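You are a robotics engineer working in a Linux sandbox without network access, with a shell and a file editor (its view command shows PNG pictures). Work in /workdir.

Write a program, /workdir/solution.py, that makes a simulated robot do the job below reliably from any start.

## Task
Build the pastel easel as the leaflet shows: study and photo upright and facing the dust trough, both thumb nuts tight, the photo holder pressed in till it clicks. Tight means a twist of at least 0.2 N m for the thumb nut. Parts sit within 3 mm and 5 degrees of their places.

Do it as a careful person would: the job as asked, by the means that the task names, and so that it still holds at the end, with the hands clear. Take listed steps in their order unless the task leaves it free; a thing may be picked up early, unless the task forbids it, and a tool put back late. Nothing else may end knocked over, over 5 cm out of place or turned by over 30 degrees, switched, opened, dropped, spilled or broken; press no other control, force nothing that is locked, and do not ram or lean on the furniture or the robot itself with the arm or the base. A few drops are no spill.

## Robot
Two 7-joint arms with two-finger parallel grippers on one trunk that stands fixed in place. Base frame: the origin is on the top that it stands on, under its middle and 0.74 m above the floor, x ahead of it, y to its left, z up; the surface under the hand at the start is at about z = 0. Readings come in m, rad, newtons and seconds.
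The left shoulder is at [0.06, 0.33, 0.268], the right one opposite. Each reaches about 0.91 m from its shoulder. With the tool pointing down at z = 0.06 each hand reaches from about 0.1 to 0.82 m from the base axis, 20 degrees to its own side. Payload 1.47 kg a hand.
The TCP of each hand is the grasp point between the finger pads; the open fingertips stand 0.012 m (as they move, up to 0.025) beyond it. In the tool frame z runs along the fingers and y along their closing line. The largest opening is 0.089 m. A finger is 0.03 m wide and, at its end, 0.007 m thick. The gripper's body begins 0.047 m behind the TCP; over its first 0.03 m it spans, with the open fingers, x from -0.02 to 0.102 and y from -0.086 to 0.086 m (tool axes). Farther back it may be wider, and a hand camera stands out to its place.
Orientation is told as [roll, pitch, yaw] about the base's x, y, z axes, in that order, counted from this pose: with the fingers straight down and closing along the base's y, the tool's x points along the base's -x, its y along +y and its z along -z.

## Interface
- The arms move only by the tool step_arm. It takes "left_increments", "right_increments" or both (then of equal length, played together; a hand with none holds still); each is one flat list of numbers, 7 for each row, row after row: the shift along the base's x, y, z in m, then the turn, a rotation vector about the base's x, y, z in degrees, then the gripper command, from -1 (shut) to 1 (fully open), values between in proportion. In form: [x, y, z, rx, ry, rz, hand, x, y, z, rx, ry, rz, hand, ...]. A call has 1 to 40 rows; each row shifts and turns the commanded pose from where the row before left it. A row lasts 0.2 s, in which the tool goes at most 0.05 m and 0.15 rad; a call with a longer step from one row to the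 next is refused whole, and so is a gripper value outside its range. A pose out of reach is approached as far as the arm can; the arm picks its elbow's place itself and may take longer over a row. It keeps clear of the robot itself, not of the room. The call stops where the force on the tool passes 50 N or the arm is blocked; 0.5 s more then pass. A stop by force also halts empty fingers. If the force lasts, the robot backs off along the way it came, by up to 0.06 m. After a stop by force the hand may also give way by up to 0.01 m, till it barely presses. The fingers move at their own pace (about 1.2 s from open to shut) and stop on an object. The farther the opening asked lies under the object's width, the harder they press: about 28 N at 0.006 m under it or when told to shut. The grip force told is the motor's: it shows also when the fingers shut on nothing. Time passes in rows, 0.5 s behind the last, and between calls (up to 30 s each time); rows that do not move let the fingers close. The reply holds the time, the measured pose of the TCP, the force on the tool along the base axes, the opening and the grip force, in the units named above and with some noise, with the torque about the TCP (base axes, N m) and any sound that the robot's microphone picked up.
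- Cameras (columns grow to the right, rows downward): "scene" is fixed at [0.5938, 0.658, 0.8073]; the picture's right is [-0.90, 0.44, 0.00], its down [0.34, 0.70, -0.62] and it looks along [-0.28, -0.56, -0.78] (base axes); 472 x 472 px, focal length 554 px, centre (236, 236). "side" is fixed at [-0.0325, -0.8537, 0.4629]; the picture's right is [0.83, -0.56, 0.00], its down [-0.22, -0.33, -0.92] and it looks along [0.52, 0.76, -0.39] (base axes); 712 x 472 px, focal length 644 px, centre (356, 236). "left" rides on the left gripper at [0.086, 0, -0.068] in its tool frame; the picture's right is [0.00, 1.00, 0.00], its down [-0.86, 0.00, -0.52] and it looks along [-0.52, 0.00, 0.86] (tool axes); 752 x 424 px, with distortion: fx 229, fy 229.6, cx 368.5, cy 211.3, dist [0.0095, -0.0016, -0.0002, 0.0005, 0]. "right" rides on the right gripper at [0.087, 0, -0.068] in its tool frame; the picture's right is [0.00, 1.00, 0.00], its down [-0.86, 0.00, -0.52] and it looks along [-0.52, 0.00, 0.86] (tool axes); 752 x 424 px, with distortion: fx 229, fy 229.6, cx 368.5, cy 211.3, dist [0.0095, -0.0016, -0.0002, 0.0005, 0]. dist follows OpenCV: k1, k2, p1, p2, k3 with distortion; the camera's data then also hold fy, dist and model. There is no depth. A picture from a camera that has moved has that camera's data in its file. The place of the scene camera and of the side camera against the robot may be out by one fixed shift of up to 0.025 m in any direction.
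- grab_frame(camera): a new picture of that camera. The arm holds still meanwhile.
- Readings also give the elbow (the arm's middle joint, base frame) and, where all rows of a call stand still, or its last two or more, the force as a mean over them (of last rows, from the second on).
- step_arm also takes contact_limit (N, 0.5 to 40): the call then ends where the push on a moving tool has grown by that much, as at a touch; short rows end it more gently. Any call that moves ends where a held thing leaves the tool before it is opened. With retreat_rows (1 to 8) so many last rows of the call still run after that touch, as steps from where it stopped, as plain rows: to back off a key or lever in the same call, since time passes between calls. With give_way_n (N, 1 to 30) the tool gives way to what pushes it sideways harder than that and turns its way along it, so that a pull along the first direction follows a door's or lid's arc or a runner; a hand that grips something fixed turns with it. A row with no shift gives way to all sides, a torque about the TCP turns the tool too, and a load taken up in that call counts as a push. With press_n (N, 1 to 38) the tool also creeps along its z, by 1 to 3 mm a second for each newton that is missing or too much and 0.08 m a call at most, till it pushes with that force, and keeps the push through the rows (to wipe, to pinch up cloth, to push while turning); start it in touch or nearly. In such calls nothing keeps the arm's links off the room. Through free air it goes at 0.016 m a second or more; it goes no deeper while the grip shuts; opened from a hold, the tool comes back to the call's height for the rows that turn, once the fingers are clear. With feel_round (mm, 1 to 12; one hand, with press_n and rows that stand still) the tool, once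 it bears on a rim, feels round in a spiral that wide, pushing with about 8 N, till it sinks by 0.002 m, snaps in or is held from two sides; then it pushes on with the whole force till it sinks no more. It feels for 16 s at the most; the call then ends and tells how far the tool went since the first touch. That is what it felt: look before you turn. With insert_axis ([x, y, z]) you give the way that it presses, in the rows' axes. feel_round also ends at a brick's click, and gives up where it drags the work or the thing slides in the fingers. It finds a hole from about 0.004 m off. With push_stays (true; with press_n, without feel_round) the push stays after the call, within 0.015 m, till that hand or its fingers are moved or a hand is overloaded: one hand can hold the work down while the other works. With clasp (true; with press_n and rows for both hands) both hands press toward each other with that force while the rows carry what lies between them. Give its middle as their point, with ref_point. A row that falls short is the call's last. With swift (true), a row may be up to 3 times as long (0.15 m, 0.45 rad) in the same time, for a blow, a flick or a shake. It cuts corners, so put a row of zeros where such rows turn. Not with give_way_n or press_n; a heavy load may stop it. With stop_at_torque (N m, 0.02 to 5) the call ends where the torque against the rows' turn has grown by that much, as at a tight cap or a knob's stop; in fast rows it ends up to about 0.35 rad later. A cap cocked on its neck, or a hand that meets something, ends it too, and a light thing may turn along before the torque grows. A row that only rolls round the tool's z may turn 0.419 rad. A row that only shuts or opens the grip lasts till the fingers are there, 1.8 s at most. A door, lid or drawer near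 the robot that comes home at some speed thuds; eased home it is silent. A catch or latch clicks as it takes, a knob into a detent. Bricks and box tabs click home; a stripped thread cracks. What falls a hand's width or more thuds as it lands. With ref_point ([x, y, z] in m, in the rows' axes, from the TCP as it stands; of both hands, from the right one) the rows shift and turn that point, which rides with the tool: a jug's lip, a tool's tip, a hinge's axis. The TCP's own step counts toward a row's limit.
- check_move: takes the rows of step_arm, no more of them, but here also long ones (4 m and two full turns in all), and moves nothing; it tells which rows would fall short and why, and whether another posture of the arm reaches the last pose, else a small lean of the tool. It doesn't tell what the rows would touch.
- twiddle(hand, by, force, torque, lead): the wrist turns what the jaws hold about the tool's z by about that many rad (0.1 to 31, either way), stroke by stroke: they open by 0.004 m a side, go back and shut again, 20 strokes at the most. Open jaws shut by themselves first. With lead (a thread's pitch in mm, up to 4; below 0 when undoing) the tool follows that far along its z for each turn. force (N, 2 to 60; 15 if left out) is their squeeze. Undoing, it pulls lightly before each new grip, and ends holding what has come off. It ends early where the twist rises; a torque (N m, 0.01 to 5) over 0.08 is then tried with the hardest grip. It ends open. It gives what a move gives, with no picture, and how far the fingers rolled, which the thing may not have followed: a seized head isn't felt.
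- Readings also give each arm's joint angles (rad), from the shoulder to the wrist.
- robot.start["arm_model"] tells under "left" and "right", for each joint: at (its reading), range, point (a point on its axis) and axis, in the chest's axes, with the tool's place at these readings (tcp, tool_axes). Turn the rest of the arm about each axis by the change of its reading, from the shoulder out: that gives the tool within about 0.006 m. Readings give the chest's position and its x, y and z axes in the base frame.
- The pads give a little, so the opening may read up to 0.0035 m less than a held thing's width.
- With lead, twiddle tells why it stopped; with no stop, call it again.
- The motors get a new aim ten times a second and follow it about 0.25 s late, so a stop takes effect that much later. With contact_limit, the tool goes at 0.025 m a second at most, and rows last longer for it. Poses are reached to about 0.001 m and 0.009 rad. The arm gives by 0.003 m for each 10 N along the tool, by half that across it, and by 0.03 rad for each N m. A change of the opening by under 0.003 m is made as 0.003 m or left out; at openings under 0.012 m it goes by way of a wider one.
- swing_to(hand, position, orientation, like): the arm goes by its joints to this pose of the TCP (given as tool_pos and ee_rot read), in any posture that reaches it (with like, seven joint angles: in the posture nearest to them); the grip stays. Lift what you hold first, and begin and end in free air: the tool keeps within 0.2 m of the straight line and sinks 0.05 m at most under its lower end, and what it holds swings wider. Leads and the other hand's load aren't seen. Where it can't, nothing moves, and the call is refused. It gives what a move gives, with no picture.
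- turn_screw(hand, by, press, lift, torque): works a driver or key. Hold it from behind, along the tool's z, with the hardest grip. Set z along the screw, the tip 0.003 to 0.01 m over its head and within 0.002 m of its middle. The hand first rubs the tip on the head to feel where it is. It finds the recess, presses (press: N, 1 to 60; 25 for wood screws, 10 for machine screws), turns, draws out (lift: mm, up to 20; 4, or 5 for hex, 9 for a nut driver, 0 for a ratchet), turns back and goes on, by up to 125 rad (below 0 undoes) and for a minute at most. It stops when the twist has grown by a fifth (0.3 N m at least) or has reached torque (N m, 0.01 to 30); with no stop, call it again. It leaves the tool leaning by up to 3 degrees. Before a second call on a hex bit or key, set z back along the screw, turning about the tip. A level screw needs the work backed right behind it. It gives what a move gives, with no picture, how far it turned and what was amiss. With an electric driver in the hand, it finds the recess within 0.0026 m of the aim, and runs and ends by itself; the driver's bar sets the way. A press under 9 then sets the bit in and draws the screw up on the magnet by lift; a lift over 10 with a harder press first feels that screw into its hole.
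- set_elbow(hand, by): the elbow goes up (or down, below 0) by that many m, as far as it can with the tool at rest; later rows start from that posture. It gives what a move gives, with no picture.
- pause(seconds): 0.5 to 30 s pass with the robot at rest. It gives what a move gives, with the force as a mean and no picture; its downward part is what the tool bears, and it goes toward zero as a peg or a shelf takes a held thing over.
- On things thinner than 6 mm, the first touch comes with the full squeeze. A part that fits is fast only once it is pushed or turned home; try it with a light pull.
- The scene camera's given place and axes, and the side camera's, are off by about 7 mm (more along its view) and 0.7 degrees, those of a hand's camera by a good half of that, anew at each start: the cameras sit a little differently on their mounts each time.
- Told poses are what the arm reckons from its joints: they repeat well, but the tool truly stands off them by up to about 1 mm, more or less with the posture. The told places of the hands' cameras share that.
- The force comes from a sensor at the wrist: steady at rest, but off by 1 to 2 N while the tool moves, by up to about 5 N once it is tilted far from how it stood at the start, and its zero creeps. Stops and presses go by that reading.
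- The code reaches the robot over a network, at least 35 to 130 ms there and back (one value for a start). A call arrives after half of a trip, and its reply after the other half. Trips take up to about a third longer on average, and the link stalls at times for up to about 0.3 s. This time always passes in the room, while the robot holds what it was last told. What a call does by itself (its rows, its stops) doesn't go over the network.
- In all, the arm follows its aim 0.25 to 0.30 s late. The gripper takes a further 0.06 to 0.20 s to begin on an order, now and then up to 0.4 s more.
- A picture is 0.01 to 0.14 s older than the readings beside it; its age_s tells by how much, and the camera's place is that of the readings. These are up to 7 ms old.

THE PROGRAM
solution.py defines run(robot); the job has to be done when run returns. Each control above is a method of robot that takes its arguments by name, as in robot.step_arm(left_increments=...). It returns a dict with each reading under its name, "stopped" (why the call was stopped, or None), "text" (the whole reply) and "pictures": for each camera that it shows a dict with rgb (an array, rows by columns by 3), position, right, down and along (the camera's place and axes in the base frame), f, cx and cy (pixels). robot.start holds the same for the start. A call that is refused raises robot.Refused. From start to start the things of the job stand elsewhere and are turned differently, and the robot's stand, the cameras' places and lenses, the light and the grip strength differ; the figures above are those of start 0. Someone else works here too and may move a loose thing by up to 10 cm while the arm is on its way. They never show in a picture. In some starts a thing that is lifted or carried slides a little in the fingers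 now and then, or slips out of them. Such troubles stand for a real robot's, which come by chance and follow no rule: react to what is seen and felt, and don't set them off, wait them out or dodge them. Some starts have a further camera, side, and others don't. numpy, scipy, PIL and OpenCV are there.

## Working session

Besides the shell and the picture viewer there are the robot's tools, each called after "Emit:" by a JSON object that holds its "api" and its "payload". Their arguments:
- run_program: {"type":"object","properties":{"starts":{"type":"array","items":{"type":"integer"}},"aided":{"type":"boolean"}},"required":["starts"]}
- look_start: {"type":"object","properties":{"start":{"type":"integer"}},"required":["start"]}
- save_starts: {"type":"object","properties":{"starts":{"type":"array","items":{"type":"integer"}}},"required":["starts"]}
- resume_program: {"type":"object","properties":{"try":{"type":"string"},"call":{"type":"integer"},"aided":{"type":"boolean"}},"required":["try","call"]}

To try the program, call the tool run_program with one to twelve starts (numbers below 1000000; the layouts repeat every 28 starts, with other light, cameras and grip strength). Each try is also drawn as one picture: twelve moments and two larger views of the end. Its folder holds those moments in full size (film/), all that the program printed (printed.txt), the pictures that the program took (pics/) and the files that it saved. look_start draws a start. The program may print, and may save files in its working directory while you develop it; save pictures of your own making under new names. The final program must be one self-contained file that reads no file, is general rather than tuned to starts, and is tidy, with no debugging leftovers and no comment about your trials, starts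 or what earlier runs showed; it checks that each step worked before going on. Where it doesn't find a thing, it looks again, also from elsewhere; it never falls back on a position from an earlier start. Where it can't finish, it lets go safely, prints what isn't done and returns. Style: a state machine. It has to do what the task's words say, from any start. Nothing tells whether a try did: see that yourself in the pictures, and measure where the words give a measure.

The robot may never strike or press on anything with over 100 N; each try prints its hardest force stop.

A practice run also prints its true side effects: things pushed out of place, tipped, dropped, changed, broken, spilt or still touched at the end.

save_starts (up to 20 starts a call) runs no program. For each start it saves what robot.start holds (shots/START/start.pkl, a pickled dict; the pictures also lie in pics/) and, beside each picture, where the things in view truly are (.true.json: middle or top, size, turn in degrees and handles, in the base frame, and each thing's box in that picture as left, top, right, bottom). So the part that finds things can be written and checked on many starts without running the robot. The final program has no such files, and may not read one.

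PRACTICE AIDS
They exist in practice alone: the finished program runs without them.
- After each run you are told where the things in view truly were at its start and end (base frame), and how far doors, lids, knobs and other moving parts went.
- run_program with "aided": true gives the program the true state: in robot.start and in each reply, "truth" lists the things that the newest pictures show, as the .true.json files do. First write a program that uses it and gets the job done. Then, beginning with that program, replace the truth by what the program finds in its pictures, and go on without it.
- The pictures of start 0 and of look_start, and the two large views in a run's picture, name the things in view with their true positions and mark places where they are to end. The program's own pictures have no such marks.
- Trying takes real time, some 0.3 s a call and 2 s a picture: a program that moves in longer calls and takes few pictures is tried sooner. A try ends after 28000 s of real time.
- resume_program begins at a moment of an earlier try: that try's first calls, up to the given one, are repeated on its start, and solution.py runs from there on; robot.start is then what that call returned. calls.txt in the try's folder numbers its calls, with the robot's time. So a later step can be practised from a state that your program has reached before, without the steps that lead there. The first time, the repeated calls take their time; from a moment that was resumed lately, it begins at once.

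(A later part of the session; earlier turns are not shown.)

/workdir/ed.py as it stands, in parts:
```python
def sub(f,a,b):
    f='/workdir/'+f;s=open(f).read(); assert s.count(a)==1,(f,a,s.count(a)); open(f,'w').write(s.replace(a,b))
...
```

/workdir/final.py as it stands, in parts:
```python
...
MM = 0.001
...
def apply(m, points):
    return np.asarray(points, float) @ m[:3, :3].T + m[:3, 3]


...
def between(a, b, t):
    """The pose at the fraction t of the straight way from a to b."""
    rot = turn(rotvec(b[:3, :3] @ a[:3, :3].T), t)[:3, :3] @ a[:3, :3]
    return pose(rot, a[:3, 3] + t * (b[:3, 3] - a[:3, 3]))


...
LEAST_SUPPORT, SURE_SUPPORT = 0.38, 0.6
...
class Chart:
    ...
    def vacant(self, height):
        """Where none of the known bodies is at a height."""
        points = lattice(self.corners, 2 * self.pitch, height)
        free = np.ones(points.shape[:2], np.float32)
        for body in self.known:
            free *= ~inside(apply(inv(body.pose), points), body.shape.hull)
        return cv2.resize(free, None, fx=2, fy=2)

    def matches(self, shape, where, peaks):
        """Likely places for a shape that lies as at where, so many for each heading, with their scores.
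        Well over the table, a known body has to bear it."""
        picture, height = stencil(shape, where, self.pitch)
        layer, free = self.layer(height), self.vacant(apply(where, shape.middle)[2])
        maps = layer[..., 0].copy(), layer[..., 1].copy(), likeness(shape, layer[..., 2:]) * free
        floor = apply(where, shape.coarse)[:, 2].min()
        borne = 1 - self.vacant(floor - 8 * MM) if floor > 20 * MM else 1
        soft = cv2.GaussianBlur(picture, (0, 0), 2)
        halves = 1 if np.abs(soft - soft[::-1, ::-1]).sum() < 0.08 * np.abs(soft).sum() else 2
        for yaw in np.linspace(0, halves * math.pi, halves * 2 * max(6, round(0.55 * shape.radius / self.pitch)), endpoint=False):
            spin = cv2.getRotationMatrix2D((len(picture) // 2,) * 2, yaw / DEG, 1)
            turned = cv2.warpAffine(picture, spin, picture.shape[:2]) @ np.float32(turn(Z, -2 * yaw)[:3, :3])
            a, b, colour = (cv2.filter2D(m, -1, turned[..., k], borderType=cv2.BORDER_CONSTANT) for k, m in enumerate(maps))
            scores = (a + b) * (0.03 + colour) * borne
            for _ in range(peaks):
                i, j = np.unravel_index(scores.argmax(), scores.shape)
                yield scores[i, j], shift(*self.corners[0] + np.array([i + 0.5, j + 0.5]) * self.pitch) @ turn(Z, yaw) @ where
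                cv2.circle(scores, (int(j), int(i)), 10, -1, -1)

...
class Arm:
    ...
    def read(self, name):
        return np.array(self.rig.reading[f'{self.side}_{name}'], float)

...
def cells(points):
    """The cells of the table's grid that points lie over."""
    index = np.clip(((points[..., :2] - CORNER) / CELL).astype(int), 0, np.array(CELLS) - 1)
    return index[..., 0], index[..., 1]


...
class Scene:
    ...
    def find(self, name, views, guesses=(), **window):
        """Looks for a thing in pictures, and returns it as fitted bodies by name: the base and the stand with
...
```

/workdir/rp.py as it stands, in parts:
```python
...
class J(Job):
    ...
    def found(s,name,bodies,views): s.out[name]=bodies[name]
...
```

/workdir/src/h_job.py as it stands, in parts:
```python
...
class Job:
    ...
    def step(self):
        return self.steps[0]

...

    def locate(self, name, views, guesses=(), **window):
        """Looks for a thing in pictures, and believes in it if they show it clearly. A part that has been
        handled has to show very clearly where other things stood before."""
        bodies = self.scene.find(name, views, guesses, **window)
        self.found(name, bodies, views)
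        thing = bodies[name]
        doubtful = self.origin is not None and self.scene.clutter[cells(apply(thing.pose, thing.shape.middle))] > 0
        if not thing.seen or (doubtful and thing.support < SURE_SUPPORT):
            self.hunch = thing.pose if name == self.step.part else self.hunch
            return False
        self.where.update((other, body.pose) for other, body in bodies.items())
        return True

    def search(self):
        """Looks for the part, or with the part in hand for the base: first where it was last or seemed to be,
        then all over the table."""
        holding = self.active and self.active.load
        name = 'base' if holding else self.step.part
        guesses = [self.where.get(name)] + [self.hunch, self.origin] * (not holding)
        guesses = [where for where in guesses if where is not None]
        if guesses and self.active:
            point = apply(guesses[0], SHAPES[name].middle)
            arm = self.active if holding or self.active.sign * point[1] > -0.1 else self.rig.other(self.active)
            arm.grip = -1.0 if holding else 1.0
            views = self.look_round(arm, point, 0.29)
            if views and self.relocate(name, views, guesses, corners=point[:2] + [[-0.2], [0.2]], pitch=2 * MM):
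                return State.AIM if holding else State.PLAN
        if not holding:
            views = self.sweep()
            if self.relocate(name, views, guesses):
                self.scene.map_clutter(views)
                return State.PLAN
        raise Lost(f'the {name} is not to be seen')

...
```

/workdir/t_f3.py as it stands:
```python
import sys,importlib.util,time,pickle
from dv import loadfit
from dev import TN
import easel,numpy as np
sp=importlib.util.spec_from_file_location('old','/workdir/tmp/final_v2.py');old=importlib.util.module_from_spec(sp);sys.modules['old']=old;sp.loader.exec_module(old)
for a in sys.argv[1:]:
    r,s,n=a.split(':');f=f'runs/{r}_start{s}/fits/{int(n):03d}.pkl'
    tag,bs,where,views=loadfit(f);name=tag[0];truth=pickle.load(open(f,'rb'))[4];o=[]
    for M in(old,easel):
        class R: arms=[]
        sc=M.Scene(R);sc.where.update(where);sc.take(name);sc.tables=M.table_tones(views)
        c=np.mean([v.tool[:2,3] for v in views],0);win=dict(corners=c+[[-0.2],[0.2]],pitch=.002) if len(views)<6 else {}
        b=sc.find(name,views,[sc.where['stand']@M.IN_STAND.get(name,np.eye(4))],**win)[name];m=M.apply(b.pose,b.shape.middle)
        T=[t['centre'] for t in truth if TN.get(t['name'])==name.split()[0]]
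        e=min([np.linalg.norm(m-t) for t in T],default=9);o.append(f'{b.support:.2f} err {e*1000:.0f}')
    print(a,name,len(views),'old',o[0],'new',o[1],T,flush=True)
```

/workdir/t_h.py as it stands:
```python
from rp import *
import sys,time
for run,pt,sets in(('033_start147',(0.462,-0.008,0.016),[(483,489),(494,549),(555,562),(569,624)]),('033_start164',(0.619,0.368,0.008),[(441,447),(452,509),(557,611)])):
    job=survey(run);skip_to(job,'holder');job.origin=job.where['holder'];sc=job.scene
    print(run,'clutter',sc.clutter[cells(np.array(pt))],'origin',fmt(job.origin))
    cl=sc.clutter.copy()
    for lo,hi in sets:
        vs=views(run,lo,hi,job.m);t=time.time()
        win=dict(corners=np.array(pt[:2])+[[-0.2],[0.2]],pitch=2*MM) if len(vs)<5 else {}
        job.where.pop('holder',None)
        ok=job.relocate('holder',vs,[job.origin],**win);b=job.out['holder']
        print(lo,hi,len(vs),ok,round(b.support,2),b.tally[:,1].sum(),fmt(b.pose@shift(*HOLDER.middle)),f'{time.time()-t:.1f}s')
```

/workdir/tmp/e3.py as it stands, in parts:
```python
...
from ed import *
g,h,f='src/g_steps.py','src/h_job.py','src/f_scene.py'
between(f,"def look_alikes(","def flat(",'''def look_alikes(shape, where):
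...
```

```bash
cd /workdir && export OMP_NUM_THREADS=1 OPENBLAS_NUM_THREADS=1; python - <<'E'
from ed import *
sub('src/d_find.py',"borne = 1 - self.vacant(floor - 8 * MM) if floor > 20 * MM else 1","borne = maximum_filter(1 - self.vacant(floor - 8 * MM), len(picture) // 2) if floor > 20 * MM else 1")
between('src/h_job.py',"    def locate(self, name, views","    def search",'''    def locate(self, name, views, guesses=(), **window):
        """Looks for a thing in pictures, and believes in it if they show it clearly. A part that has been handled
        has to show very clearly at first, and always where other things stood before; else it is only a hunch."""
        bodies = self.scene.find(name, views, guesses, **window)
        self.found(name, bodies, views)
        thing, due = bodies[name], name == self.step.part
        cluttered = self.scene.clutter[cells(apply(thing.pose, thing.shape.middle))] > 0
        doubtful = due and self.origin is not None and (cluttered or len(self.setbacks) < 3)
        if not thing.seen or (doubtful and thing.support < SURE_SUPPORT):
            self.hunch = thing.pose if due else self.hunch
            return False
        self.where.update((other, body.pose) for other, body in bodies.items())
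        return True

''')
E
python build.py; (python t_h.py > tmp/s1.txt 2>&1 & python t_f3.py 028:64:13 028:61:13 027:52:19 028:65:13 028:68:15 032:128:13 032:128:15 029:75:44 029:77:88 029:77:90 > tmp/s2.txt 2>&1; wait); cat tmp/s1.txt tmp/s2.txt | cut -c1-110; python dry.py 7 24; python -c "import ast;ast.parse(open('final.py').read())"; grep -n "self.note\|self.show\|self.found\|self.miss(" final.py | head -3; diff tmp/final_v2.py final.py | head -220
```

```text
033_start147 clutter 0.0 origin [488.   76.3   8. ] [90.   -0.    6.83]
483 489 3 True 0.8 160.0 [462.2  -7.9  16. ] [124.71  90.   171.43] 2.6s
494 549 18 True 0.79 484.0 [461.5  -6.6  16. ] [123.44  90.   168.38] 12.0s
555 562 3 True 0.74 232.0 [461.3  -5.9  16. ] [120.72  90.   166.96] 3.0s
569 624 18 True 0.72 428.0 [461.6  -6.3  16. ] [ 75.53  90.   119.58] 11.9s
033_start164 clutter 0.29000000000000004 origin [199.1 436.7   8. ] [ 90.     0.   -34.96]
441 447 3 True 0.79 257.0 [618.7 367.3   8. ] [ 90.    -0.   -74.17] 2.6s
452 509 18 True 0.72 497.0 [619.1 367.5   8. ] [ 90.    -0.   -74.84] 12.1s
557 611 18 False 0.58 477.0 [618.9 367.3   8. ] [ 90.    -0.   -74.23] 11.8s
028:64:13 post 1 3 old 0.77 err 2 new 0.77 err 2 [[0.371, 0.107, 0.034], [0.327, 0.344, 0.104]]
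028:61:13 post 1 3 old 0.65 err 1 new 0.65 err 1 [[0.321, 0.132, 0.039], [0.367, 0.251, 0.104]]
027:52:19 post 2 3 old 0.73 err 2 new 0.73 err 2 [[0.362, 0.086, 0.108], [0.123, 0.019, 0.046]]
028:65:13 fork 1 3 old 0.85 err 1 new 0.85 err 1 [[0.406, 0.177, 0.039], [0.306, 0.258, 0.046]]
028:68:15 fork 1 3 old 0.81 err 0 new 0.81 err 0 [[0.318, 0.316, 0.034], [0.338, 0.278, 0.046]]
032:128:13 fork 1 3 old 0.79 err 1 new 0.79 err 1 [[0.228, 0.108, 0.038], [0.234, 0.405, 0.046]]
032:128:15 fork 1 18 old 0.51 err 760 new 0.71 err 1 [[0.228, 0.108, 0.038], [0.234, 0.405, 0.046]]
029:75:44 nut 1 3 old 0.94 err 2 new 0.94 err 2 [[0.296, 0.316, 0.033], [0.279, 0.269, 0.033]]
029:77:88 holder 3 old 0.40 err 231 new 0.82 err 1 [[0.359, 0.0, 0.035]]
029:77:90 holder 18 old 0.77 err 1 new 0.77 err 1 [[0.359, 0.0, 0.035]]
7 Tll0.54/0.41 Tll0.39/0.54 [holder UNWIND] holder:7.7l2 trough:2.6r0 stick:2.4r0 DONE DONE rows 2827 12s
24 [rail UNWIND] rail:6.3l1 Tll0.39/0.51 Tll0.31/0.38 [holder UNWIND] swing holder>:2.6l12 [holder UNWIND] swing holder:1.0l1 trough:3.1r1 DONE DONE rows 2812 12s
269c269
< LEAST_SUPPORT = 0.38
---
> LEAST_SUPPORT, SURE_SUPPORT = 0.38, 0.6
557c557
<          REST: BLUE_GREY, TROUGH: (-0.17, 0.23, 0.7), STICK: (0.5, 0.2, -0.2), HOLDER: (-0.17, 0.25, -0.8), NUT: (0.1, -0.75, -0.1)}
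---
>          REST: BLUE_GREY, TROUGH: (-0.17, 0.23, 0.7), STICK: (0.5, 0.2, -0.2), HOLDER: (-0.17, 0.25, -0.85), NUT: (0.1, -0.75, -0.1)}
643,644c643,645
<     def matches(self, shape, where):
<         """Likely places and headings for a shape that lies as at where, each with its score."""
---
>     def matches(self, shape, where, peaks):
>         """Likely places for a shape that lies as at where, so many for each heading, with their scores.
>         Well over the table, a known body has to bear it."""
647a649,650
>         floor = apply(where, shape.coarse)[:, 2].min()
>         borne = maximum_filter(1 - self.vacant(floor - 8 * MM), len(picture) // 2) if floor > 20 * MM else 1
654,655c657,658
<             scores = (a + b) * (0.03 + colour)
<             for _ in range(2):
---
>             scores = (a + b) * (0.03 + colour) * borne
>             for _ in range(peaks):
660,663c663,667
<     def candidates(self, shape, lyings, count=3):
<         """The best few places for a shape that differ from each other."""
<         matches = sorted((match for where in lyings for match in self.matches(shape, where)), key=lambda match: -match[0])
<         best = []
---
>     def candidates(self, shape, lyings, count, spread=False):
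>         """The best few places for a shape that differ from each other; spread, they all lie well apart."""
>         matches = [match for where in lyings for match in self.matches(shape, where, count if spread else 2)]
>         matches.sort(key=lambda match: -match[0])
>         best = [matches[0][1]]
665,668c669,676
<             distinct = all(apart(place, other)[0] > 0.012 or apart(place, other)[1] > 25 * DEG for other in best)
<             if distinct and len(best) < count and score >= 0.5 * matches[0][0]:
<                 best.append(place)
<         return best or [matches[0][1]]
---
>             if len(best) == count or score < (0.2 if spread else 0.5) * matches[0][0]:
>                 break
>             if spread:
>                 distinct = all(norm(apply(place, shape.middle) - apply(other, shape.middle)) > 0.025 for other in best)
>             else:
>                 distinct = all(apart(place, other)[0] > 0.012 or apart(place, other)[1] > 25 * DEG for other in best)
>             best += [place] * distinct
>         return best
1087c1095,1098
<         places = Chart(views, known, self.tables, **window).candidates(shape, lyings, count) if lyings else []
---
>         chart = Chart(views, known, self.tables, **window)
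>         places = chart.candidates(shape, lyings, count) if lyings else []
>         if shape in (HOLDER, NUT, FORK):
>             places += [place for where in lyings for place in chart.candidates(shape, [where], 8, spread=True)]
1344a1356,1359
> HOLDER_GRIPS = (righting_grips(32, 16, 22, (0, 180), (0, 180)) + righting_grips(16, 32, 25, (90, 270), (0, 180), cost=1)
>                 + pinch((0, 0, 14), 32, (90, 270), cost=1))
> TOPPLING_GRIPS = [dataclasses.replace(grip, tool=at(0, 0, 33) @ UPSIDE_DOWN @ grip.tool)
>                   for grip in righting_grips(32, 16, 15, (0, 180), (0, 180))]
1351,1352c1366
<     Step('holder', holder_seats, righting_grips(32, 16, 22, (0, 180), (0, 180)) + pinch((0, 0, 14), 32, (90, 270), cost=1),
<          11, State.PRESS, force=14, gauged=True),
---
>     Step('holder', holder_seats, HOLDER_GRIPS, 11, State.PRESS, force=14, gauged=True),
1411c1425
<         self.choice = self.origin = None
---
>         self.choice = self.origin = self.hunch = None
1588c1602
<         to stand it up, or to lay it where it can be stood up."""
---
>         to turn it over, or to lay it where it can be turned over."""
1592,1595c1606,1613
<         if shape in (POST, FORK) and laid[2, 2] < 0.5 and cost > AWKWARD + 3:
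<             stand_up = self.step_aside(step, UPRIGHT, [grip for grip in step.grips if grip.back], 4)
<             yield stand_up
<             yield self.step_aside(stand_up, laid, table_grips(shape, laid), 2)
---
>         if shape is HOLDER and laid[2, 2] < -0.5:
>             turn_over = self.step_aside(step, lying(shape, ON_SIDE, 0), TOPPLING_GRIPS, 4)
>         elif shape in (POST, FORK) and laid[2, 2] < 0.5 and cost > AWKWARD + 3:
>             turn_over = self.step_aside(step, UPRIGHT, [grip for grip in step.grips if grip.back], 4)
>         else:
>             return
>         yield turn_over
>         yield self.step_aside(turn_over, laid, table_grips(shape, laid), 2)
1624,1625c1642
<         if not self.locate('base', views):
<             raise Lost('the base is not to be seen')
---
>         self.where['base'] = self.scene.find('base', views)['base'].pose
1665c1682
<         """Finds how the hand's camera sits, from three looks at the base."""
---
>         """Makes sure of the base and which way it faces from three close looks, and finds how the hand's camera sits."""
1667,1669c1684,1689
<         body = loose(BASE, self.where['base'], (8, 8, 0.02, 0.01, 0.01, 2))
<         fit([body], views, self.scene.bodies(['base']), (14, 14, 12, 10, 8, 6, 5, 4, 3, 2, 2, 2), calibrate=True)
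<         if len(views) < 2 or not body.seen:
---
>         for yaw in (0, 180) if len(views) > 1 else ():
>             body = loose(BASE, self.where['base'] @ at(0, 0, 0, yaw), (8, 8, 0.02, 0.01, 0.01, 2))
>             fit([body], views, self.scene.bodies(['base']), (14, 14, 12, 10, 8, 6, 5, 4, 3, 2, 2, 2), calibrate=True)
>             if body.support > SURE_SUPPORT:
>                 self.where['base'] = body.pose
>                 return
1671,1672c1691
<             raise Setback(f'the {arm.side} camera does not show the base')
<         self.where['base'] = body.pose
---
>         raise Lost(f'the {arm.side} camera does not show the base')
1675,1676c1694,1695
<         """Looks for a thing in pictures, and believes in it if they show it clearly. A part that has been
<         handled has to show very clearly where other things stood before."""
---
>         """Looks for a thing in pictures, and believes in it if they show it clearly. A part that has been handled
>         has to show very clearly at first, and always where other things stood before; else it is only a hunch."""
1678,1680c1697,1701
<         thing = bodies[name]
<         doubtful = self.origin is not None and self.scene.clutter[cells(apply(thing.pose, thing.shape.middle))] > 0
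<         if not thing.seen or (doubtful and thing.support < 0.6):
---
>         thing, due = bodies[name], name == self.step.part
>         cluttered = self.scene.clutter[cells(apply(thing.pose, thing.shape.middle))] > 0
>         doubtful = due and self.origin is not None and (cluttered or len(self.setbacks) < 3)
>         if not thing.seen or (doubtful and thing.support < SURE_SUPPORT):
>             self.hunch = thing.pose if due else self.hunch
1686c1707,1708
<         """Looks for the part, or with the part in hand for the base: first where it was last, then all over the table."""
---
>         """Looks for the part, or with the part in hand for the base: first where it was last or seemed to be,
>         then all over the table."""
1689c1711,1712
<         guesses = [where for where in (self.where.get(name), None if holding else self.origin) if where is not None]
---
>         guesses = [self.where.get(name)] + [self.hunch, self.origin] * (not holding)
>         guesses = [where for where in guesses if where is not None]
1692,1693c1715,1717
<             self.active.grip = -1.0 if holding else 1.0
<             views = self.look_round(self.active, point, 0.29)
---
>             arm = self.active if holding or self.active.sign * point[1] > -0.1 else self.rig.other(self.active)
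>             arm.grip = -1.0 if holding else 1.0
>             views = self.look_round(arm, point, 0.29)
1909c1933,1934
<         """Feels for the way into the seat; returns the tool's pose for the part seated along it, and the height over that."""
---
>         """Feels for the way into the seat; returns the tool's pose for the part seated along it, and the height over that.
>         A push fit that misses may be pushed back in the fingers, so its way in counts from the rim as last felt."""
1911,1912c1936,1937
<         depth, limit = step.depth * MM, step.force
<         entered = depth - (3 * MM if step.push_fit else min(4.5 * MM, 0.6 * depth))
---
>         rim = depth = step.depth * MM
>         bite = 3 * MM if step.push_fit else min(4.5 * MM, 0.6 * depth)
1918,1919c1943,1945
<             height = self.lower(line, entered - 2 * MM - limit * GIVE, MM, limit)
<             if height > entered:
---
>             height = self.lower(line, rim - bite - 2 * MM - step.force * GIVE, MM, step.force)
>             entered = height < rim - bite
>             if not entered:
1921c1947,1948
<             if step.if_slid is not State.GAUGE and self.has_slid([arm.look()]):
---
>                 rim = min(rim, height) if step.push_fit else rim
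>             if rim < depth - 2 * MM or (step.if_slid is not State.GAUGE and self.has_slid([arm.look()])):
1923c1950
<             if height < entered:
---
>             if entered:
```

```bash
cd /workdir && cp final.py solution.py && cp final.py tmp/final_v3.py
```

```text
(no output)
```

Emit:
{"api": "run_program", "payload": {"starts": [180,181,182,183,184,185,186,187,188,189,190,191]}}

```text
start 180: the program ran to its end; ended at 1439 s after 655 calls; force stops 0; side effects: none; picture: runs/035_start180/film.png
truly, at the start (base frame, m): easel base middle [0.352, -0.02, 0.015], turned -177.0 degrees; grooved post middle [0.402, 0.329, 0.104], turned -89.0 degrees; hand rest fork middle [0.337, 0.328, 0.046], turned -89.0 degrees; grooved post middle [0.404, 0.269, 0.104], turned 91.0 degrees; hand rest fork middle [0.338, 0.278, 0.046], turned -89.0 degrees; mounted sunset study middle [0.474, 0.256, 0.066], turned -89.0 degrees; ledge rail middle [0.278, -0.2, 0.026], turned 172.0 degrees; top rail middle [0.282, -0.274, 0.019], turned -13.0 degrees; small photo card middle [0.426, 0.197, 0.044], turned -89.0 degrees; dust trough middle [0.269, -0.332, 0.023], turned -13.0 degrees; red hand rest stick middle [0.256, -0.388, 0.018], turned -13.0 degrees; thumb nut middle [0.335, 0.223, 0.033], turned -89.0 degrees; thumb nut middle [0.336, 0.173, 0.033], turned -89.0 degrees; photo holder middle [0.258, 0.172, 0.008], turned -97.0 degrees; grey parts stand middle [0.399, 0.254, 0.017], turned -89.0 degrees; easel leaflet middle [0.635, 0.015, 0.133], turned -90.0 degrees
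truly, at the end (base frame, m): easel base middle [0.352, -0.02, 0.015], turned -177.0 degrees; grooved post middle [0.252, -0.06, 0.108], turned 0.0 degrees; hand rest fork middle [0.224, 0.028, 0.05], turned 3.0 degrees; grooved post middle [0.455, -0.05, 0.108], turned -178.0 degrees; hand rest fork middle [0.474, 0.042, 0.05], turned 3.0 degrees; mounted sunset study middle [0.354, -0.055, 0.118], turned -177.0 degrees; ledge rail middle [0.353, -0.055, 0.044], turned 3.0 degrees; top rail middle [0.354, -0.055, 0.187], turned 3.0 degrees; small photo card middle [0.354, -0.056, 0.231], turned -177.0 degrees; dust trough middle [0.352, -0.011, 0.035], turned -177.0 degrees; red hand rest stick middle [0.351, 0.035, 0.081], turned 3.0 degrees; thumb nut middle [0.455, -0.05, 0.201], turned 159.0 degrees; thumb nut middle [0.252, -0.06, 0.201], turned -103.0 degrees; photo holder middle [0.354, -0.055, 0.199], turned 3.0 degrees; red spray head middle [0.3, -0.595, 0.008], turned -90.0 degrees; small yellow bottle middle [0.3, -0.52, 0.056], turned -75.0 degrees
truly, parts that move: light switch rocker turns from -7 (shut) to 7 (open) degrees: 7 at the start, 7 to 7 on the way, 7 at the end
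The easel is built.

start 181: the program ran to its end; ended at 1238 s after 543 calls; force stops 0; side effects: none; picture: runs/035_start181/film.png
truly, at the start (base frame, m): easel base middle [0.27, 0.088, 0.015], turned -142.0 degrees; grooved post middle [0.329, 0.494, 0.104], turned -97.0 degrees; hand rest fork middle [0.264, 0.501, 0.046], turned -97.0 degrees; grooved post middle [0.322, 0.434, 0.104], turned 83.0 degrees; hand rest fork middle [0.258, 0.451, 0.046], turned -97.0 degrees; mounted sunset study middle [0.39, 0.411, 0.066], turned -97.0 degrees; ledge rail middle [0.395, -0.104, 0.026], turned 0.0 degrees; top rail middle [0.395, -0.161, 0.019], turned 0.0 degrees; small photo card middle [0.334, 0.359, 0.044], turned -97.0 degrees; dust trough middle [0.394, -0.343, 0.011], turned -6.0 degrees; red hand rest stick middle [0.394, -0.279, 0.018], turned 0.0 degrees; thumb nut middle [0.247, 0.397, 0.033], turned -97.0 degrees; thumb nut middle [0.241, 0.348, 0.033], turned -97.0 degrees; photo holder middle [0.515, 0.289, 0.008], turned 177.0 degrees; grey batten rest middle [0.394, -0.189, 0.009], turned -90.0 degrees; easel leaflet middle [0.643, 0.1, 0.133], turned -90.0 degrees
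truly, at the end (base frame, m): easel base middle [0.27, 0.088, 0.015], turned -142.0 degrees; grooved post middle [0.372, 0.123, 0.108], turned -144.0 degrees; hand rest fork middle [0.334, 0.208, 0.05], turned -142.0 degrees; grooved post middle [0.211, -0.002, 0.108], turned 36.0 degrees; hand rest fork middle [0.137, 0.055, 0.05], turned 38.0 degrees; mounted sunset study middle [0.292, 0.061, 0.118], turned -142.0 degrees; ledge rail middle [0.291, 0.061, 0.044], turned 38.0 degrees; top rail middle [0.291, 0.06, 0.187], turned 38.0 degrees; small photo card middle [0.291, 0.06, 0.231], turned -141.0 degrees; dust trough middle [0.264, 0.095, 0.035], turned 38.0 degrees; red hand rest stick middle [0.235, 0.131, 0.081], turned 38.0 degrees; thumb nut middle [0.372, 0.123, 0.201], turned 26.0 degrees; thumb nut middle [0.211, -0.002, 0.201], turned -151.0 degrees; photo holder middle [0.291, 0.061, 0.2], turned -141.0 degrees; pump stand middle [0.38, -0.958, 0.046], turned 0.0 degrees; red spray head middle [0.3, -0.495, 0.008], turned -90.0 degrees
truly, parts that move: light switch rocker turns from -7 (shut) to 7 (open) degrees: 7 at the start, 7 to 7 on the way, 7 at the end
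The easel is built.

start 182: the program ran to its end; ended at 1343 s after 607 calls; force stops 0; side effects: none; picture: runs/035_start182/film.png
truly, at the start (base frame, m): easel base middle [0.352, 0.007, 0.015], turned -86.0 degrees; grooved post middle [0.404, 0.413, 0.104], turned -95.0 degrees; hand rest fork middle [0.339, 0.419, 0.046], turned -95.0 degrees; grooved post middle [0.399, 0.353, 0.104], turned 85.0 degrees; hand rest fork middle [0.335, 0.369, 0.046], turned -95.0 degrees; mounted sunset study middle [0.468, 0.332, 0.066], turned -95.0 degrees; ledge rail middle [0.343, -0.243, 0.026], turned -19.0 degrees; top rail middle [0.324, -0.297, 0.019], turned -19.0 degrees; small photo card middle [0.413, 0.278, 0.044], turned -95.0 degrees; dust trough middle [0.304, -0.354, 0.023], turned -19.0 degrees; red hand rest stick middle [0.285, -0.408, 0.018], turned -19.0 degrees; thumb nut middle [0.325, 0.314, 0.033], turned -95.0 degrees; thumb nut middle [0.32, 0.265, 0.033], turned -95.0 degrees; photo holder middle [0.502, 0.138, 0.008], turned -131.0 degrees; easel leaflet middle [0.652, 0.015, 0.133], turned -90.0 degrees; grey batten rest middle [0.315, -0.324, 0.009], turned -109.0 degrees
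truly, at the end (base frame, m): easel base middle [0.352, 0.007, 0.015], turned -86.0 degrees; grooved post middle [0.381, 0.111, 0.108], turned -89.0 degrees; hand rest fork middle [0.305, -0.121, 0.05], turned 94.0 degrees; grooved post middle [0.394, -0.092, 0.108], turned 91.0 degrees; hand rest fork middle [0.289, 0.128, 0.05], turned 93.0 degrees; mounted sunset study middle [0.387, 0.009, 0.118], turned -86.0 degrees; ledge rail middle [0.387, 0.01, 0.044], turned 94.0 degrees; top rail middle [0.387, 0.01, 0.187], turned -86.0 degrees; small photo card middle [0.387, 0.01, 0.231], turned -86.0 degrees; dust trough middle [0.343, 0.007, 0.035], turned 94.0 degrees; red hand rest stick middle [0.297, 0.003, 0.081], turned 94.0 degrees; thumb nut middle [0.394, -0.092, 0.201], turned 76.0 degrees; thumb nut middle [0.381, 0.111, 0.201], turned 121.0 degrees; photo holder middle [0.387, 0.01, 0.2], turned 94.0 degrees; red spray head middle [0.3, -0.595, 0.008], turned -90.0 degrees; small yellow bottle middle [0.299, -0.52, 0.056], turned -75.0 degrees
truly, parts that move: light switch rocker turns from -7 (shut) to 7 (open) degrees: 7 at the start, 7 to 7 on the way, 7 at the end
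The easel is built.

start 183: the program ran to its end; ended at 1434 s after 642 calls; force stops 0; side effects: none; picture: runs/035_start183/film.png
truly, at the start (base frame, m): easel base middle [0.352, -0.009, 0.015], turned -88.0 degrees; grooved post middle [0.413, 0.413, 0.104], turned -93.0 degrees; hand rest fork middle [0.348, 0.416, 0.046], turned -93.0 degrees; grooved post middle [0.409, 0.353, 0.104], turned 87.0 degrees; hand rest fork middle [0.345, 0.366, 0.046], turned -93.0 degrees; mounted sunset study middle [0.479, 0.334, 0.066], turned -93.0 degrees; ledge rail middle [0.495, -0.214, 0.014], turned -77.0 degrees; top rail middle [0.228, -0.083, 0.007], turned -94.0 degrees; small photo card middle [0.426, 0.279, 0.044], turned -93.0 degrees; dust trough middle [0.465, -0.439, 0.011], turned 15.0 degrees; red hand rest stick middle [0.385, -0.379, 0.018], turned 0.0 degrees; thumb nut middle [0.337, 0.312, 0.033], turned -93.0 degrees; thumb nut middle [0.334, 0.262, 0.033], turned -93.0 degrees; photo holder middle [0.235, 0.371, 0.008], turned 142.0 degrees; grey batten rest middle [0.385, -0.29, 0.009], turned -90.0 degrees; small teal bottle middle [0.38, -0.52, 0.056], turned -105.0 degrees
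truly, at the end (base frame, m): easel base middle [0.352, -0.009, 0.015], turned -88.0 degrees; grooved post middle [0.383, 0.094, 0.108], turned -91.0 degrees; hand rest fork middle [0.293, 0.114, 0.05], turned -88.0 degrees; grooved post middle [0.39, -0.11, 0.108], turned 90.0 degrees; hand rest fork middle [0.301, -0.136, 0.05], turned 92.0 degrees; mounted sunset study middle [0.387, -0.008, 0.118], turned -88.0 degrees; ledge rail middle [0.387, -0.008, 0.044], turned 92.0 degrees; top rail middle [0.387, -0.008, 0.187], turned 92.0 degrees; small photo card middle [0.387, -0.007, 0.231], turned -88.0 degrees; dust trough middle [0.343, -0.009, 0.035], turned 92.0 degrees; red hand rest stick middle [0.297, -0.011, 0.081], turned -88.0 degrees; thumb nut middle [0.383, 0.094, 0.201], turned 74.0 degrees; thumb nut middle [0.39, -0.111, 0.201], turned -140.0 degrees; photo holder middle [0.387, -0.008, 0.2], turned 93.0 degrees; red spray head middle [0.3, -0.595, 0.008], turned -90.0 degrees; small yellow bottle middle [0.3, -0.52, 0.056], turned -75.0 degrees
The easel is built.

start 184: the program ran to its end; ended at 1251 s after 569 calls; force stops 0; side effects: none; picture: runs/035_start184/film.png
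truly, at the start (base frame, m): easel base middle [0.269, 0.085, 0.015], turned 19.0 degrees; grooved post middle [0.3, 0.454, 0.104], turned -91.0 degrees; hand rest fork middle [0.235, 0.455, 0.046], turned -91.0 degrees; grooved post middle [0.299, 0.394, 0.104], turned 89.0 degrees; hand rest fork middle [0.234, 0.405, 0.046], turned -91.0 degrees; mounted sunset study middle [0.369, 0.377, 0.066], turned -91.0 degrees; ledge rail middle [0.344, -0.099, 0.014], turned 174.0 degrees; top rail middle [0.425, -0.241, 0.019], turned 13.0 degrees; small photo card middle [0.318, 0.32, 0.044], turned -91.0 degrees; dust trough middle [0.438, -0.299, 0.023], turned 13.0 degrees; red hand rest stick middle [0.45, -0.355, 0.018], turned 13.0 degrees; thumb nut middle [0.228, 0.351, 0.033], turned -91.0 degrees; thumb nut middle [0.227, 0.301, 0.033], turned -91.0 degrees; photo holder middle [0.187, 0.456, 0.008], turned -84.0 degrees; easel leaflet middle [0.566, 0.1, 0.133], turned -86.0 degrees; grey parts stand middle [0.294, 0.379, 0.017], turned -91.0 degrees
truly, at the end (base frame, m): easel base middle [0.269, 0.085, 0.015], turned 19.0 degrees; grooved post middle [0.161, 0.085, 0.108], turned 16.0 degrees; hand rest fork middle [0.168, -0.007, 0.05], turned -162.0 degrees; grooved post middle [0.354, 0.151, 0.108], turned -164.0 degrees; hand rest fork middle [0.405, 0.073, 0.05], turned -162.0 degrees; mounted sunset study middle [0.257, 0.118, 0.118], turned 19.0 degrees; ledge rail middle [0.258, 0.118, 0.044], turned -161.0 degrees; top rail middle [0.257, 0.119, 0.187], turned -161.0 degrees; small photo card middle [0.256, 0.119, 0.231], turned 18.0 degrees; dust trough middle [0.272, 0.077, 0.035], turned 19.0 degrees; red hand rest stick middle [0.286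, 0.032, 0.081], turned 18.0 degrees; thumb nut middle [0.161, 0.085, 0.201], turned -178.0 degrees; thumb nut middle [0.354, 0.151, 0.201], turned -43.0 degrees; photo holder middle [0.257, 0.119, 0.199], turned -162.0 degrees; sprayer leaflet middle [0.583, -0.74, 0.133], turned -90.0 degrees; yellow spray head middle [0.32, -0.545, 0.008], turned -90.0 degrees
The easel is built.

start 185: the program ran to its end; ended at 1165 s after 546 calls; force stops 0; side effects: none; picture: runs/035_start185/film.png
truly, at the start (base frame, m): easel base middle [0.231, 0.039, 0.015], turned 5.0 degrees; grooved post middle [0.314, 0.42, 0.104], turned -97.0 degrees; hand rest fork middle [0.25, 0.428, 0.046], turned -97.0 degrees; grooved post middle [0.307, 0.36, 0.104], turned 83.0 degrees; hand rest fork middle [0.243, 0.378, 0.046], turned -97.0 degrees; mounted sunset study middle [0.375, 0.337, 0.066], turned -97.0 degrees; ledge rail middle [0.295, -0.101, 0.021], turned -8.0 degrees; top rail middle [0.429, -0.172, 0.019], turned -3.0 degrees; small photo card middle [0.318, 0.285, 0.044], turned -97.0 degrees; dust trough middle [0.335, -0.394, 0.011], turned 2.0 degrees; red hand rest stick middle [0.423, -0.289, 0.018], turned -3.0 degrees; thumb nut middle [0.232, 0.324, 0.033], turned -97.0 degrees; thumb nut middle [0.225, 0.275, 0.033], turned -97.0 degrees; photo holder middle [0.242, 0.181, 0.008], turned 149.0 degrees; grey batten rest middle [0.428, -0.2, 0.009], turned -93.0 degrees; easel leaflet middle [0.576, 0.163, 0.133], turned -91.0 degrees
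truly, at the end (base frame, m): easel base middle [0.231, 0.039, 0.015], turned 5.0 degrees; grooved post middle [0.329, 0.083, 0.108], turned -177.0 degrees; hand rest fork middle [0.361, -0.005, 0.05], turned -175.0 degrees; grooved post middle [0.127, 0.065, 0.108], turned 3.0 degrees; hand rest fork middle [0.112, -0.027, 0.05], turned 5.0 degrees; mounted sunset study middle [0.228, 0.074, 0.118], turned 5.0 degrees; ledge rail middle [0.228, 0.074, 0.044], turned 6.0 degrees; top rail middle [0.228, 0.074, 0.187], turned 5.0 degrees; small photo card middle [0.228, 0.074, 0.231], turned 5.0 degrees; dust trough middle [0.232, 0.03, 0.035], turned -175.0 degrees; red hand rest stick middle [0.236, -0.015, 0.081], turned -175.0 degrees; thumb nut middle [0.329, 0.083, 0.201], turned 173.0 degrees; thumb nut middle [0.127, 0.065, 0.201], turned -56.0 degrees; photo holder middle [0.228, 0.074, 0.2], turned -175.0 degrees; sprayer leaflet middle [0.583, -0.74, 0.133], turned -90.0 degrees; yellow spray head middle [0.32, -0.545, 0.008], turned -90.0 degrees
truly, parts that move: light switch rocker turns from -7 (shut) to 7 (open) degrees: 7 at the start, 7 to 7 on the way, 7 at the end
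The easel is built.

start 186: the program ran to its end; ended at 1218 s after 551 calls; force stops 0; side effects: none; picture: runs/035_start186/film.png
truly, at the start (base frame, m): easel base middle [0.176, 0.05, 0.015], turned 85.0 degrees; grooved post middle [0.374, 0.436, 0.104], turned -97.0 degrees; hand rest fork middle [0.31, 0.444, 0.046], turned -97.0 degrees; grooved post middle [0.367, 0.376, 0.104], turned 83.0 degrees; hand rest fork middle [0.304, 0.394, 0.046], turned -97.0 degrees; mounted sunset study middle [0.435, 0.352, 0.066], turned -97.0 degrees; ledge rail middle [0.413, -0.068, 0.017], turned 76.0 degrees; top rail middle [0.36, -0.214, 0.019], turned -15.0 degrees; small photo card middle [0.378, 0.301, 0.044], turned -97.0 degrees; dust trough middle [0.345, -0.272, 0.023], turned -15.0 degrees; red hand rest stick middle [0.33, -0.327, 0.018], turned -15.0 degrees; thumb nut middle [0.292, 0.34, 0.033], turned -97.0 degrees; thumb nut middle [0.285, 0.291, 0.033], turned -97.0 degrees; photo holder middle [0.171, 0.394, 0.008], turned -164.0 degrees; grey parts stand middle [0.36, 0.362, 0.017], turned -97.0 degrees; easel leaflet middle [0.599, 0.063, 0.133], turned -89.0 degrees
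truly, at the end (base frame, m): easel base middle [0.176, 0.05, 0.015], turned 85.0 degrees; grooved post middle [0.131, -0.048, 0.108], turned 82.0 degrees; hand rest fork middle [0.218, -0.08, 0.05], turned -95.0 degrees; grooved post middle [0.15, 0.155, 0.108], turned -98.0 degrees; hand rest fork middle [0.242, 0.169, 0.05], turned -95.0 degrees; mounted sunset study middle [0.141, 0.053, 0.118], turned 85.0 degrees; ledge rail middle [0.141, 0.054, 0.044], turned 85.0 degrees; top rail middle [0.14, 0.053, 0.187], turned 85.0 degrees; small photo card middle [0.141, 0.054, 0.231], turned 85.0 degrees; dust trough middle [0.184, 0.05, 0.035], turned -95.0 degrees; red hand rest stick middle [0.23, 0.044, 0.081], turned 85.0 degrees; thumb nut middle [0.131, -0.048, 0.201], turned 68.0 degrees; thumb nut middle [0.15, 0.155, 0.201], turned 114.0 degrees; photo holder middle [0.14, 0.053, 0.2], turned -95.0 degrees; sprayer leaflet middle [0.583, -0.74, 0.133], turned -90.0 degrees; yellow spray head middle [0.32, -0.545, 0.008], turned -90.0 degrees
The easel is built.

start 187: the program ran to its end; ended at 1272 s after 543 calls; force stops 0; side effects: none; picture: runs/035_start187/film.png
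truly, at the start (base frame, m): easel base middle [0.28, 0.0, 0.015], turned 153.0 degrees; grooved post middle [0.397, 0.391, 0.104], turned -110.0 degrees; hand rest fork middle [0.336, 0.413, 0.046], turned -110.0 degrees; grooved post middle [0.377, 0.334, 0.104], turned 70.0 degrees; hand rest fork middle [0.319, 0.366, 0.046], turned -110.0 degrees; mounted sunset study middle [0.438, 0.296, 0.066], turned -110.0 degrees; ledge rail middle [0.393, -0.215, 0.026], turned -18.0 degrees; top rail middle [0.375, -0.27, 0.019], turned -18.0 degrees; small photo card middle [0.372, 0.259, 0.044], turned -110.0 degrees; dust trough middle [0.356, -0.326, 0.023], turned -18.0 degrees; red hand rest stick middle [0.338, -0.381, 0.018], turned -18.0 degrees; thumb nut middle [0.296, 0.316, 0.033], turned -110.0 degrees; thumb nut middle [0.279, 0.269, 0.033], turned -110.0 degrees; photo holder middle [0.516, 0.026, 0.008], turned -119.0 degrees; grey parts stand middle [0.367, 0.322, 0.017], turned -110.0 degrees; easel leaflet middle [0.643, 0.0, 0.133], turned -90.0 degrees
truly, at the end (base frame, m): easel base middle [0.28, 0.0, 0.015], turned 153.0 degrees; grooved post middle [0.355, -0.077, 0.108], turned 151.0 degrees; hand rest fork middle [0.416, -0.007, 0.05], turned -27.0 degrees; grooved post middle [0.173, 0.014, 0.108], turned -29.0 degrees; hand rest fork middle [0.193, 0.105, 0.05], turned -26.0 degrees; mounted sunset study middle [0.264, -0.032, 0.118], turned 154.0 degrees; ledge rail middle [0.264, -0.031, 0.044], turned -26.0 degrees; top rail middle [0.264, -0.032, 0.187], turned 154.0 degrees; small photo card middle [0.264, -0.032, 0.231], turned 154.0 degrees; dust trough middle [0.283, 0.008, 0.035], turned -27.0 degrees; red hand rest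 stick middle [0.305, 0.049, 0.081], turned 153.0 degrees; thumb nut middle [0.355, -0.077, 0.201], turned 148.0 degrees; thumb nut middle [0.173, 0.014, 0.201], turned 90.0 degrees; photo holder middle [0.264, -0.032, 0.2], turned -27.0 degrees; red spray head middle [0.3, -0.595, 0.008], turned -90.0 degrees; small yellow bottle middle [0.3, -0.52, 0.056], turned -75.0 degrees
The easel is built.

start 188: the program ran to its end; ended at 1305 s after 567 calls; force stops 1, the hardest at 50 N; side effects: none; picture: runs/035_start188/film.png
truly, at the start (base frame, m): easel base middle [0.264, -0.12, 0.015], turned -179.0 degrees; grooved post middle [0.386, 0.283, 0.104], turned -90.0 degrees; hand rest fork middle [0.321, 0.284, 0.046], turned -90.0 degrees; grooved post middle [0.386, 0.223, 0.104], turned 90.0 degrees; hand rest fork middle [0.321, 0.234, 0.046], turned -90.0 degrees; mounted sunset study middle [0.456, 0.208, 0.066], turned -90.0 degrees; ledge rail middle [0.43, -0.252, 0.014], turned 4.0 degrees; top rail middle [0.279, -0.4, 0.019], turned -29.0 degrees; small photo card middle [0.406, 0.15, 0.044], turned -90.0 degrees; dust trough middle [0.25, -0.452, 0.023], turned -29.0 degrees; red hand rest stick middle [0.223, -0.502, 0.018], turned -29.0 degrees; thumb nut middle [0.315, 0.179, 0.033], turned -90.0 degrees; thumb nut middle [0.315, 0.129, 0.033], turned -90.0 degrees; photo holder middle [0.38, 0.055, 0.008], turned 39.0 degrees; small yellow bottle middle [0.299, -0.62, 0.056], turned -75.0 degrees; small teal bottle middle [0.38, -0.62, 0.056], turned -105.0 degrees
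truly, at the end (base frame, m): easel base middle [0.264, -0.12, 0.015], turned -179.0 degrees; grooved post middle [0.367, -0.153, 0.108], turned 179.0 degrees; hand rest fork middle [0.138, -0.068, 0.05], turned -179.0 degrees; grooved post middle [0.162, -0.158, 0.108], turned -1.0 degrees; hand rest fork middle [0.388, -0.062, 0.05], turned -179.0 degrees; mounted sunset study middle [0.265, -0.155, 0.118], turned -178.0 degrees; ledge rail middle [0.265, -0.155, 0.044], turned -178.0 degrees; top rail middle [0.264, -0.156, 0.187], turned 1.0 degrees; small photo card middle [0.264, -0.156, 0.231], turned -179.0 degrees; dust trough middle [0.263, -0.111, 0.035], turned -179.0 degrees; red hand rest stick middle [0.262, -0.064, 0.081], turned 2.0 degrees; thumb nut middle [0.367, -0.153, 0.201], turned 164.0 degrees; thumb nut middle [0.162, -0.158, 0.201], turned 43.0 degrees; photo holder middle [0.264, -0.156, 0.2], turned 1.0 degrees; small yellow bottle middle [0.299, -0.62, 0.056], turned -75.0 degrees; small teal bottle middle [0.38, -0.62, 0.056], turned -105.0 degrees
The easel is built.

start 189: the program ran to its end; ended at 1525 s after 677 calls; force stops 1, the hardest at 50 N; side effects: none; picture: runs/035_start189/film.png
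truly, at the start (base frame, m): easel base middle [0.354, 0.046, 0.015], turned -75.0 degrees; grooved post middle [0.389, 0.415, 0.104], turned -90.0 degrees; hand rest fork middle [0.324, 0.415, 0.046], turned -90.0 degrees; grooved post middle [0.389, 0.355, 0.104], turned 90.0 degrees; hand rest fork middle [0.324, 0.365, 0.046], turned -90.0 degrees; mounted sunset study middle [0.46, 0.34, 0.066], turned -90.0 degrees; ledge rail middle [0.323, -0.193, 0.023], turned -175.0 degrees; top rail middle [0.425, -0.246, 0.019], turned 3.0 degrees; small photo card middle [0.41, 0.282, 0.044], turned -90.0 degrees; dust trough middle [0.428, -0.306, 0.023], turned 3.0 degrees; red hand rest stick middle [0.432, -0.363, 0.018], turned 3.0 degrees; thumb nut middle [0.319, 0.31, 0.033], turned -90.0 degrees; thumb nut middle [0.319, 0.26, 0.033], turned -90.0 degrees; photo holder middle [0.356, 0.473, 0.008], turned -15.0 degrees; grey batten rest middle [0.426, -0.274, 0.009], turned -87.0 degrees; grey parts stand middle [0.384, 0.34, 0.017], turned -90.0 degrees
truly, at the end (base frame, m): easel base middle [0.354, 0.046, 0.015], turned -74.0 degrees; grooved post middle [0.36, 0.153, 0.108], turned -77.0 degrees; hand rest fork middle [0.334, -0.09, 0.05], turned 105.0 degrees; grooved post middle [0.415, -0.042, 0.108], turned 103.0 degrees; hand rest fork middle [0.267, 0.152, 0.05], turned 105.0 degrees; mounted sunset study middle [0.387, 0.056, 0.118], turned -74.0 degrees; ledge rail middle [0.387, 0.055, 0.044], turned 106.0 degrees; top rail middle [0.388, 0.056, 0.187], turned 106.0 degrees; small photo card middle [0.387, 0.055, 0.231], turned -74.0 degrees; dust trough middle [0.345, 0.044, 0.035], turned 106.0 degrees; red hand rest stick middle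 [0.3, 0.031, 0.081], turned -74.0 degrees; thumb nut middle [0.36, 0.153, 0.201], turned 87.0 degrees; thumb nut middle [0.415, -0.042, 0.201], turned -29.0 degrees; photo holder middle [0.388, 0.056, 0.2], turned -73.0 degrees; red spray head middle [0.3, -0.545, 0.008], turned -90.0 degrees; yellow spray head middle [0.37, -0.545, 0.008], turned -90.0 degrees
The easel is built.

start 190: the program ran to its end; ended at 1214 s after 556 calls; force stops 0; side effects: none; picture: runs/035_start190/film.png
truly, at the start (base frame, m): easel base middle [0.272, 0.125, 0.015], turned -162.0 degrees; grooved post middle [0.327, 0.468, 0.104], turned -76.0 degrees; hand rest fork middle [0.264, 0.452, 0.046], turned -76.0 degrees; grooved post middle [0.341, 0.41, 0.104], turned 104.0 degrees; hand rest fork middle [0.276, 0.403, 0.046], turned -76.0 degrees; mounted sunset study middle [0.413, 0.413, 0.066], turned -76.0 degrees; ledge rail middle [0.31, -0.084, 0.026], turned 13.0 degrees; top rail middle [0.323, -0.14, 0.019], turned 13.0 degrees; small photo card middle [0.38, 0.344, 0.044], turned -76.0 degrees; dust trough middle [0.423, -0.338, 0.011], turned -167.0 degrees; red hand rest stick middle [0.348, -0.254, 0.018], turned 13.0 degrees; thumb nut middle [0.285, 0.349, 0.033], turned -76.0 degrees; thumb nut middle [0.297, 0.3, 0.033], turned -76.0 degrees; photo holder middle [0.512, 0.331, 0.008], turned -90.0 degrees; grey parts stand middle [0.34, 0.394, 0.017], turned -76.0 degrees; easel leaflet middle [0.645, 0.08, 0.133], turned -88.0 degrees
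truly, at the end (base frame, m): easel base middle [0.272, 0.125, 0.015], turned -162.0 degrees; grooved post middle [0.379, 0.123, 0.108], turned -164.0 degrees; hand rest fork middle [0.374, 0.216, 0.05], turned 18.0 degrees; grooved post middle [0.186, 0.06, 0.108], turned 16.0 degrees; hand rest fork middle [0.136, 0.139, 0.05], turned 18.0 degrees; mounted sunset study middle [0.282, 0.092, 0.118], turned -161.0 degrees; ledge rail middle [0.283, 0.092, 0.044], turned 18.0 degrees; top rail middle [0.282, 0.092, 0.187], turned 18.0 degrees; small photo card middle [0.281, 0.092, 0.231], turned -162.0 degrees; dust trough middle [0.269, 0.133, 0.035], turned -162.0 degrees; red hand rest stick middle [0.255, 0.177, 0.081], turned 18.0 degrees; thumb nut middle [0.186, 0.06, 0.201], turned 2.0 degrees; thumb nut middle [0.379, 0.123, 0.201], turned -87.0 degrees; photo holder middle [0.282, 0.092, 0.2], turned -161.0 degrees; pump stand middle [0.38, -0.958, 0.046], turned 0.0 degrees; red spray head middle [0.3, -0.495, 0.008], turned -90.0 degrees
truly, parts that move: light switch rocker turns from -7 (shut) to 7 (open) degrees: 7 at the start, 7 to 7 on the way, 7 at the end
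The easel is built.

start 191: the program ran to its end; ended at 1260 s after 570 calls; force stops 0; side effects: none; picture: runs/035_start191/film.png
truly, at the start (base frame, m): easel base middle [0.352, 0.053, 0.015], turned 83.0 degrees; grooved post middle [0.358, 0.439, 0.104], turned -86.0 degrees; hand rest fork middle [0.293, 0.434, 0.046], turned -86.0 degrees; grooved post middle [0.362, 0.379, 0.104], turned 94.0 degrees; hand rest fork middle [0.297, 0.384, 0.046], turned -86.0 degrees; mounted sunset study middle [0.433, 0.369, 0.066], turned -86.0 degrees; ledge rail middle [0.281, -0.205, 0.026], turned 3.0 degrees; top rail middle [0.284, -0.262, 0.019], turned 3.0 degrees; small photo card middle [0.388, 0.308, 0.044], turned -86.0 degrees; dust trough middle [0.287, -0.322, 0.023], turned 3.0 degrees; red hand rest stick middle [0.291, -0.379, 0.018], turned 3.0 degrees; thumb nut middle [0.296, 0.329, 0.033], turned -86.0 degrees; thumb nut middle [0.299, 0.279, 0.033], turned -86.0 degrees; photo holder middle [0.182, 0.078, 0.008], turned -64.0 degrees; easel leaflet middle [0.591, 0.037, 0.133], turned -89.0 degrees; grey parts stand middle [0.358, 0.364, 0.017], turned -86.0 degrees
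truly, at the end (base frame, m): easel base middle [0.352, 0.053, 0.015], turned 83.0 degrees; grooved post middle [0.305, -0.044, 0.108], turned 81.0 degrees; hand rest fork middle [0.392, -0.077, 0.05], turned -97.0 degrees; grooved post middle [0.329, 0.159, 0.108], turned -99.0 degrees; hand rest fork middle [0.422, 0.171, 0.05], turned 83.0 degrees; mounted sunset study middle [0.317, 0.058, 0.118], turned 84.0 degrees; ledge rail middle [0.317, 0.058, 0.044], turned 84.0 degrees; top rail middle [0.317, 0.058, 0.187], turned -97.0 degrees; small photo card middle [0.317, 0.057, 0.231], turned 83.0 degrees; dust trough middle [0.361, 0.053, 0.035], turned 83.0 degrees; red hand rest stick middle [0.407, 0.046, 0.081], turned 83.0 degrees; thumb nut middle [0.305, -0.044, 0.201], turned -114.0 degrees; thumb nut middle [0.329, 0.159, 0.201], turned -180.0 degrees; photo holder middle [0.317, 0.058, 0.2], turned -97.0 degrees; sprayer leaflet middle [0.583, -0.74, 0.133], turned -90.0 degrees; yellow spray head middle [0.32, -0.545, 0.008], turned -90.0 degrees
The easel is built.
```

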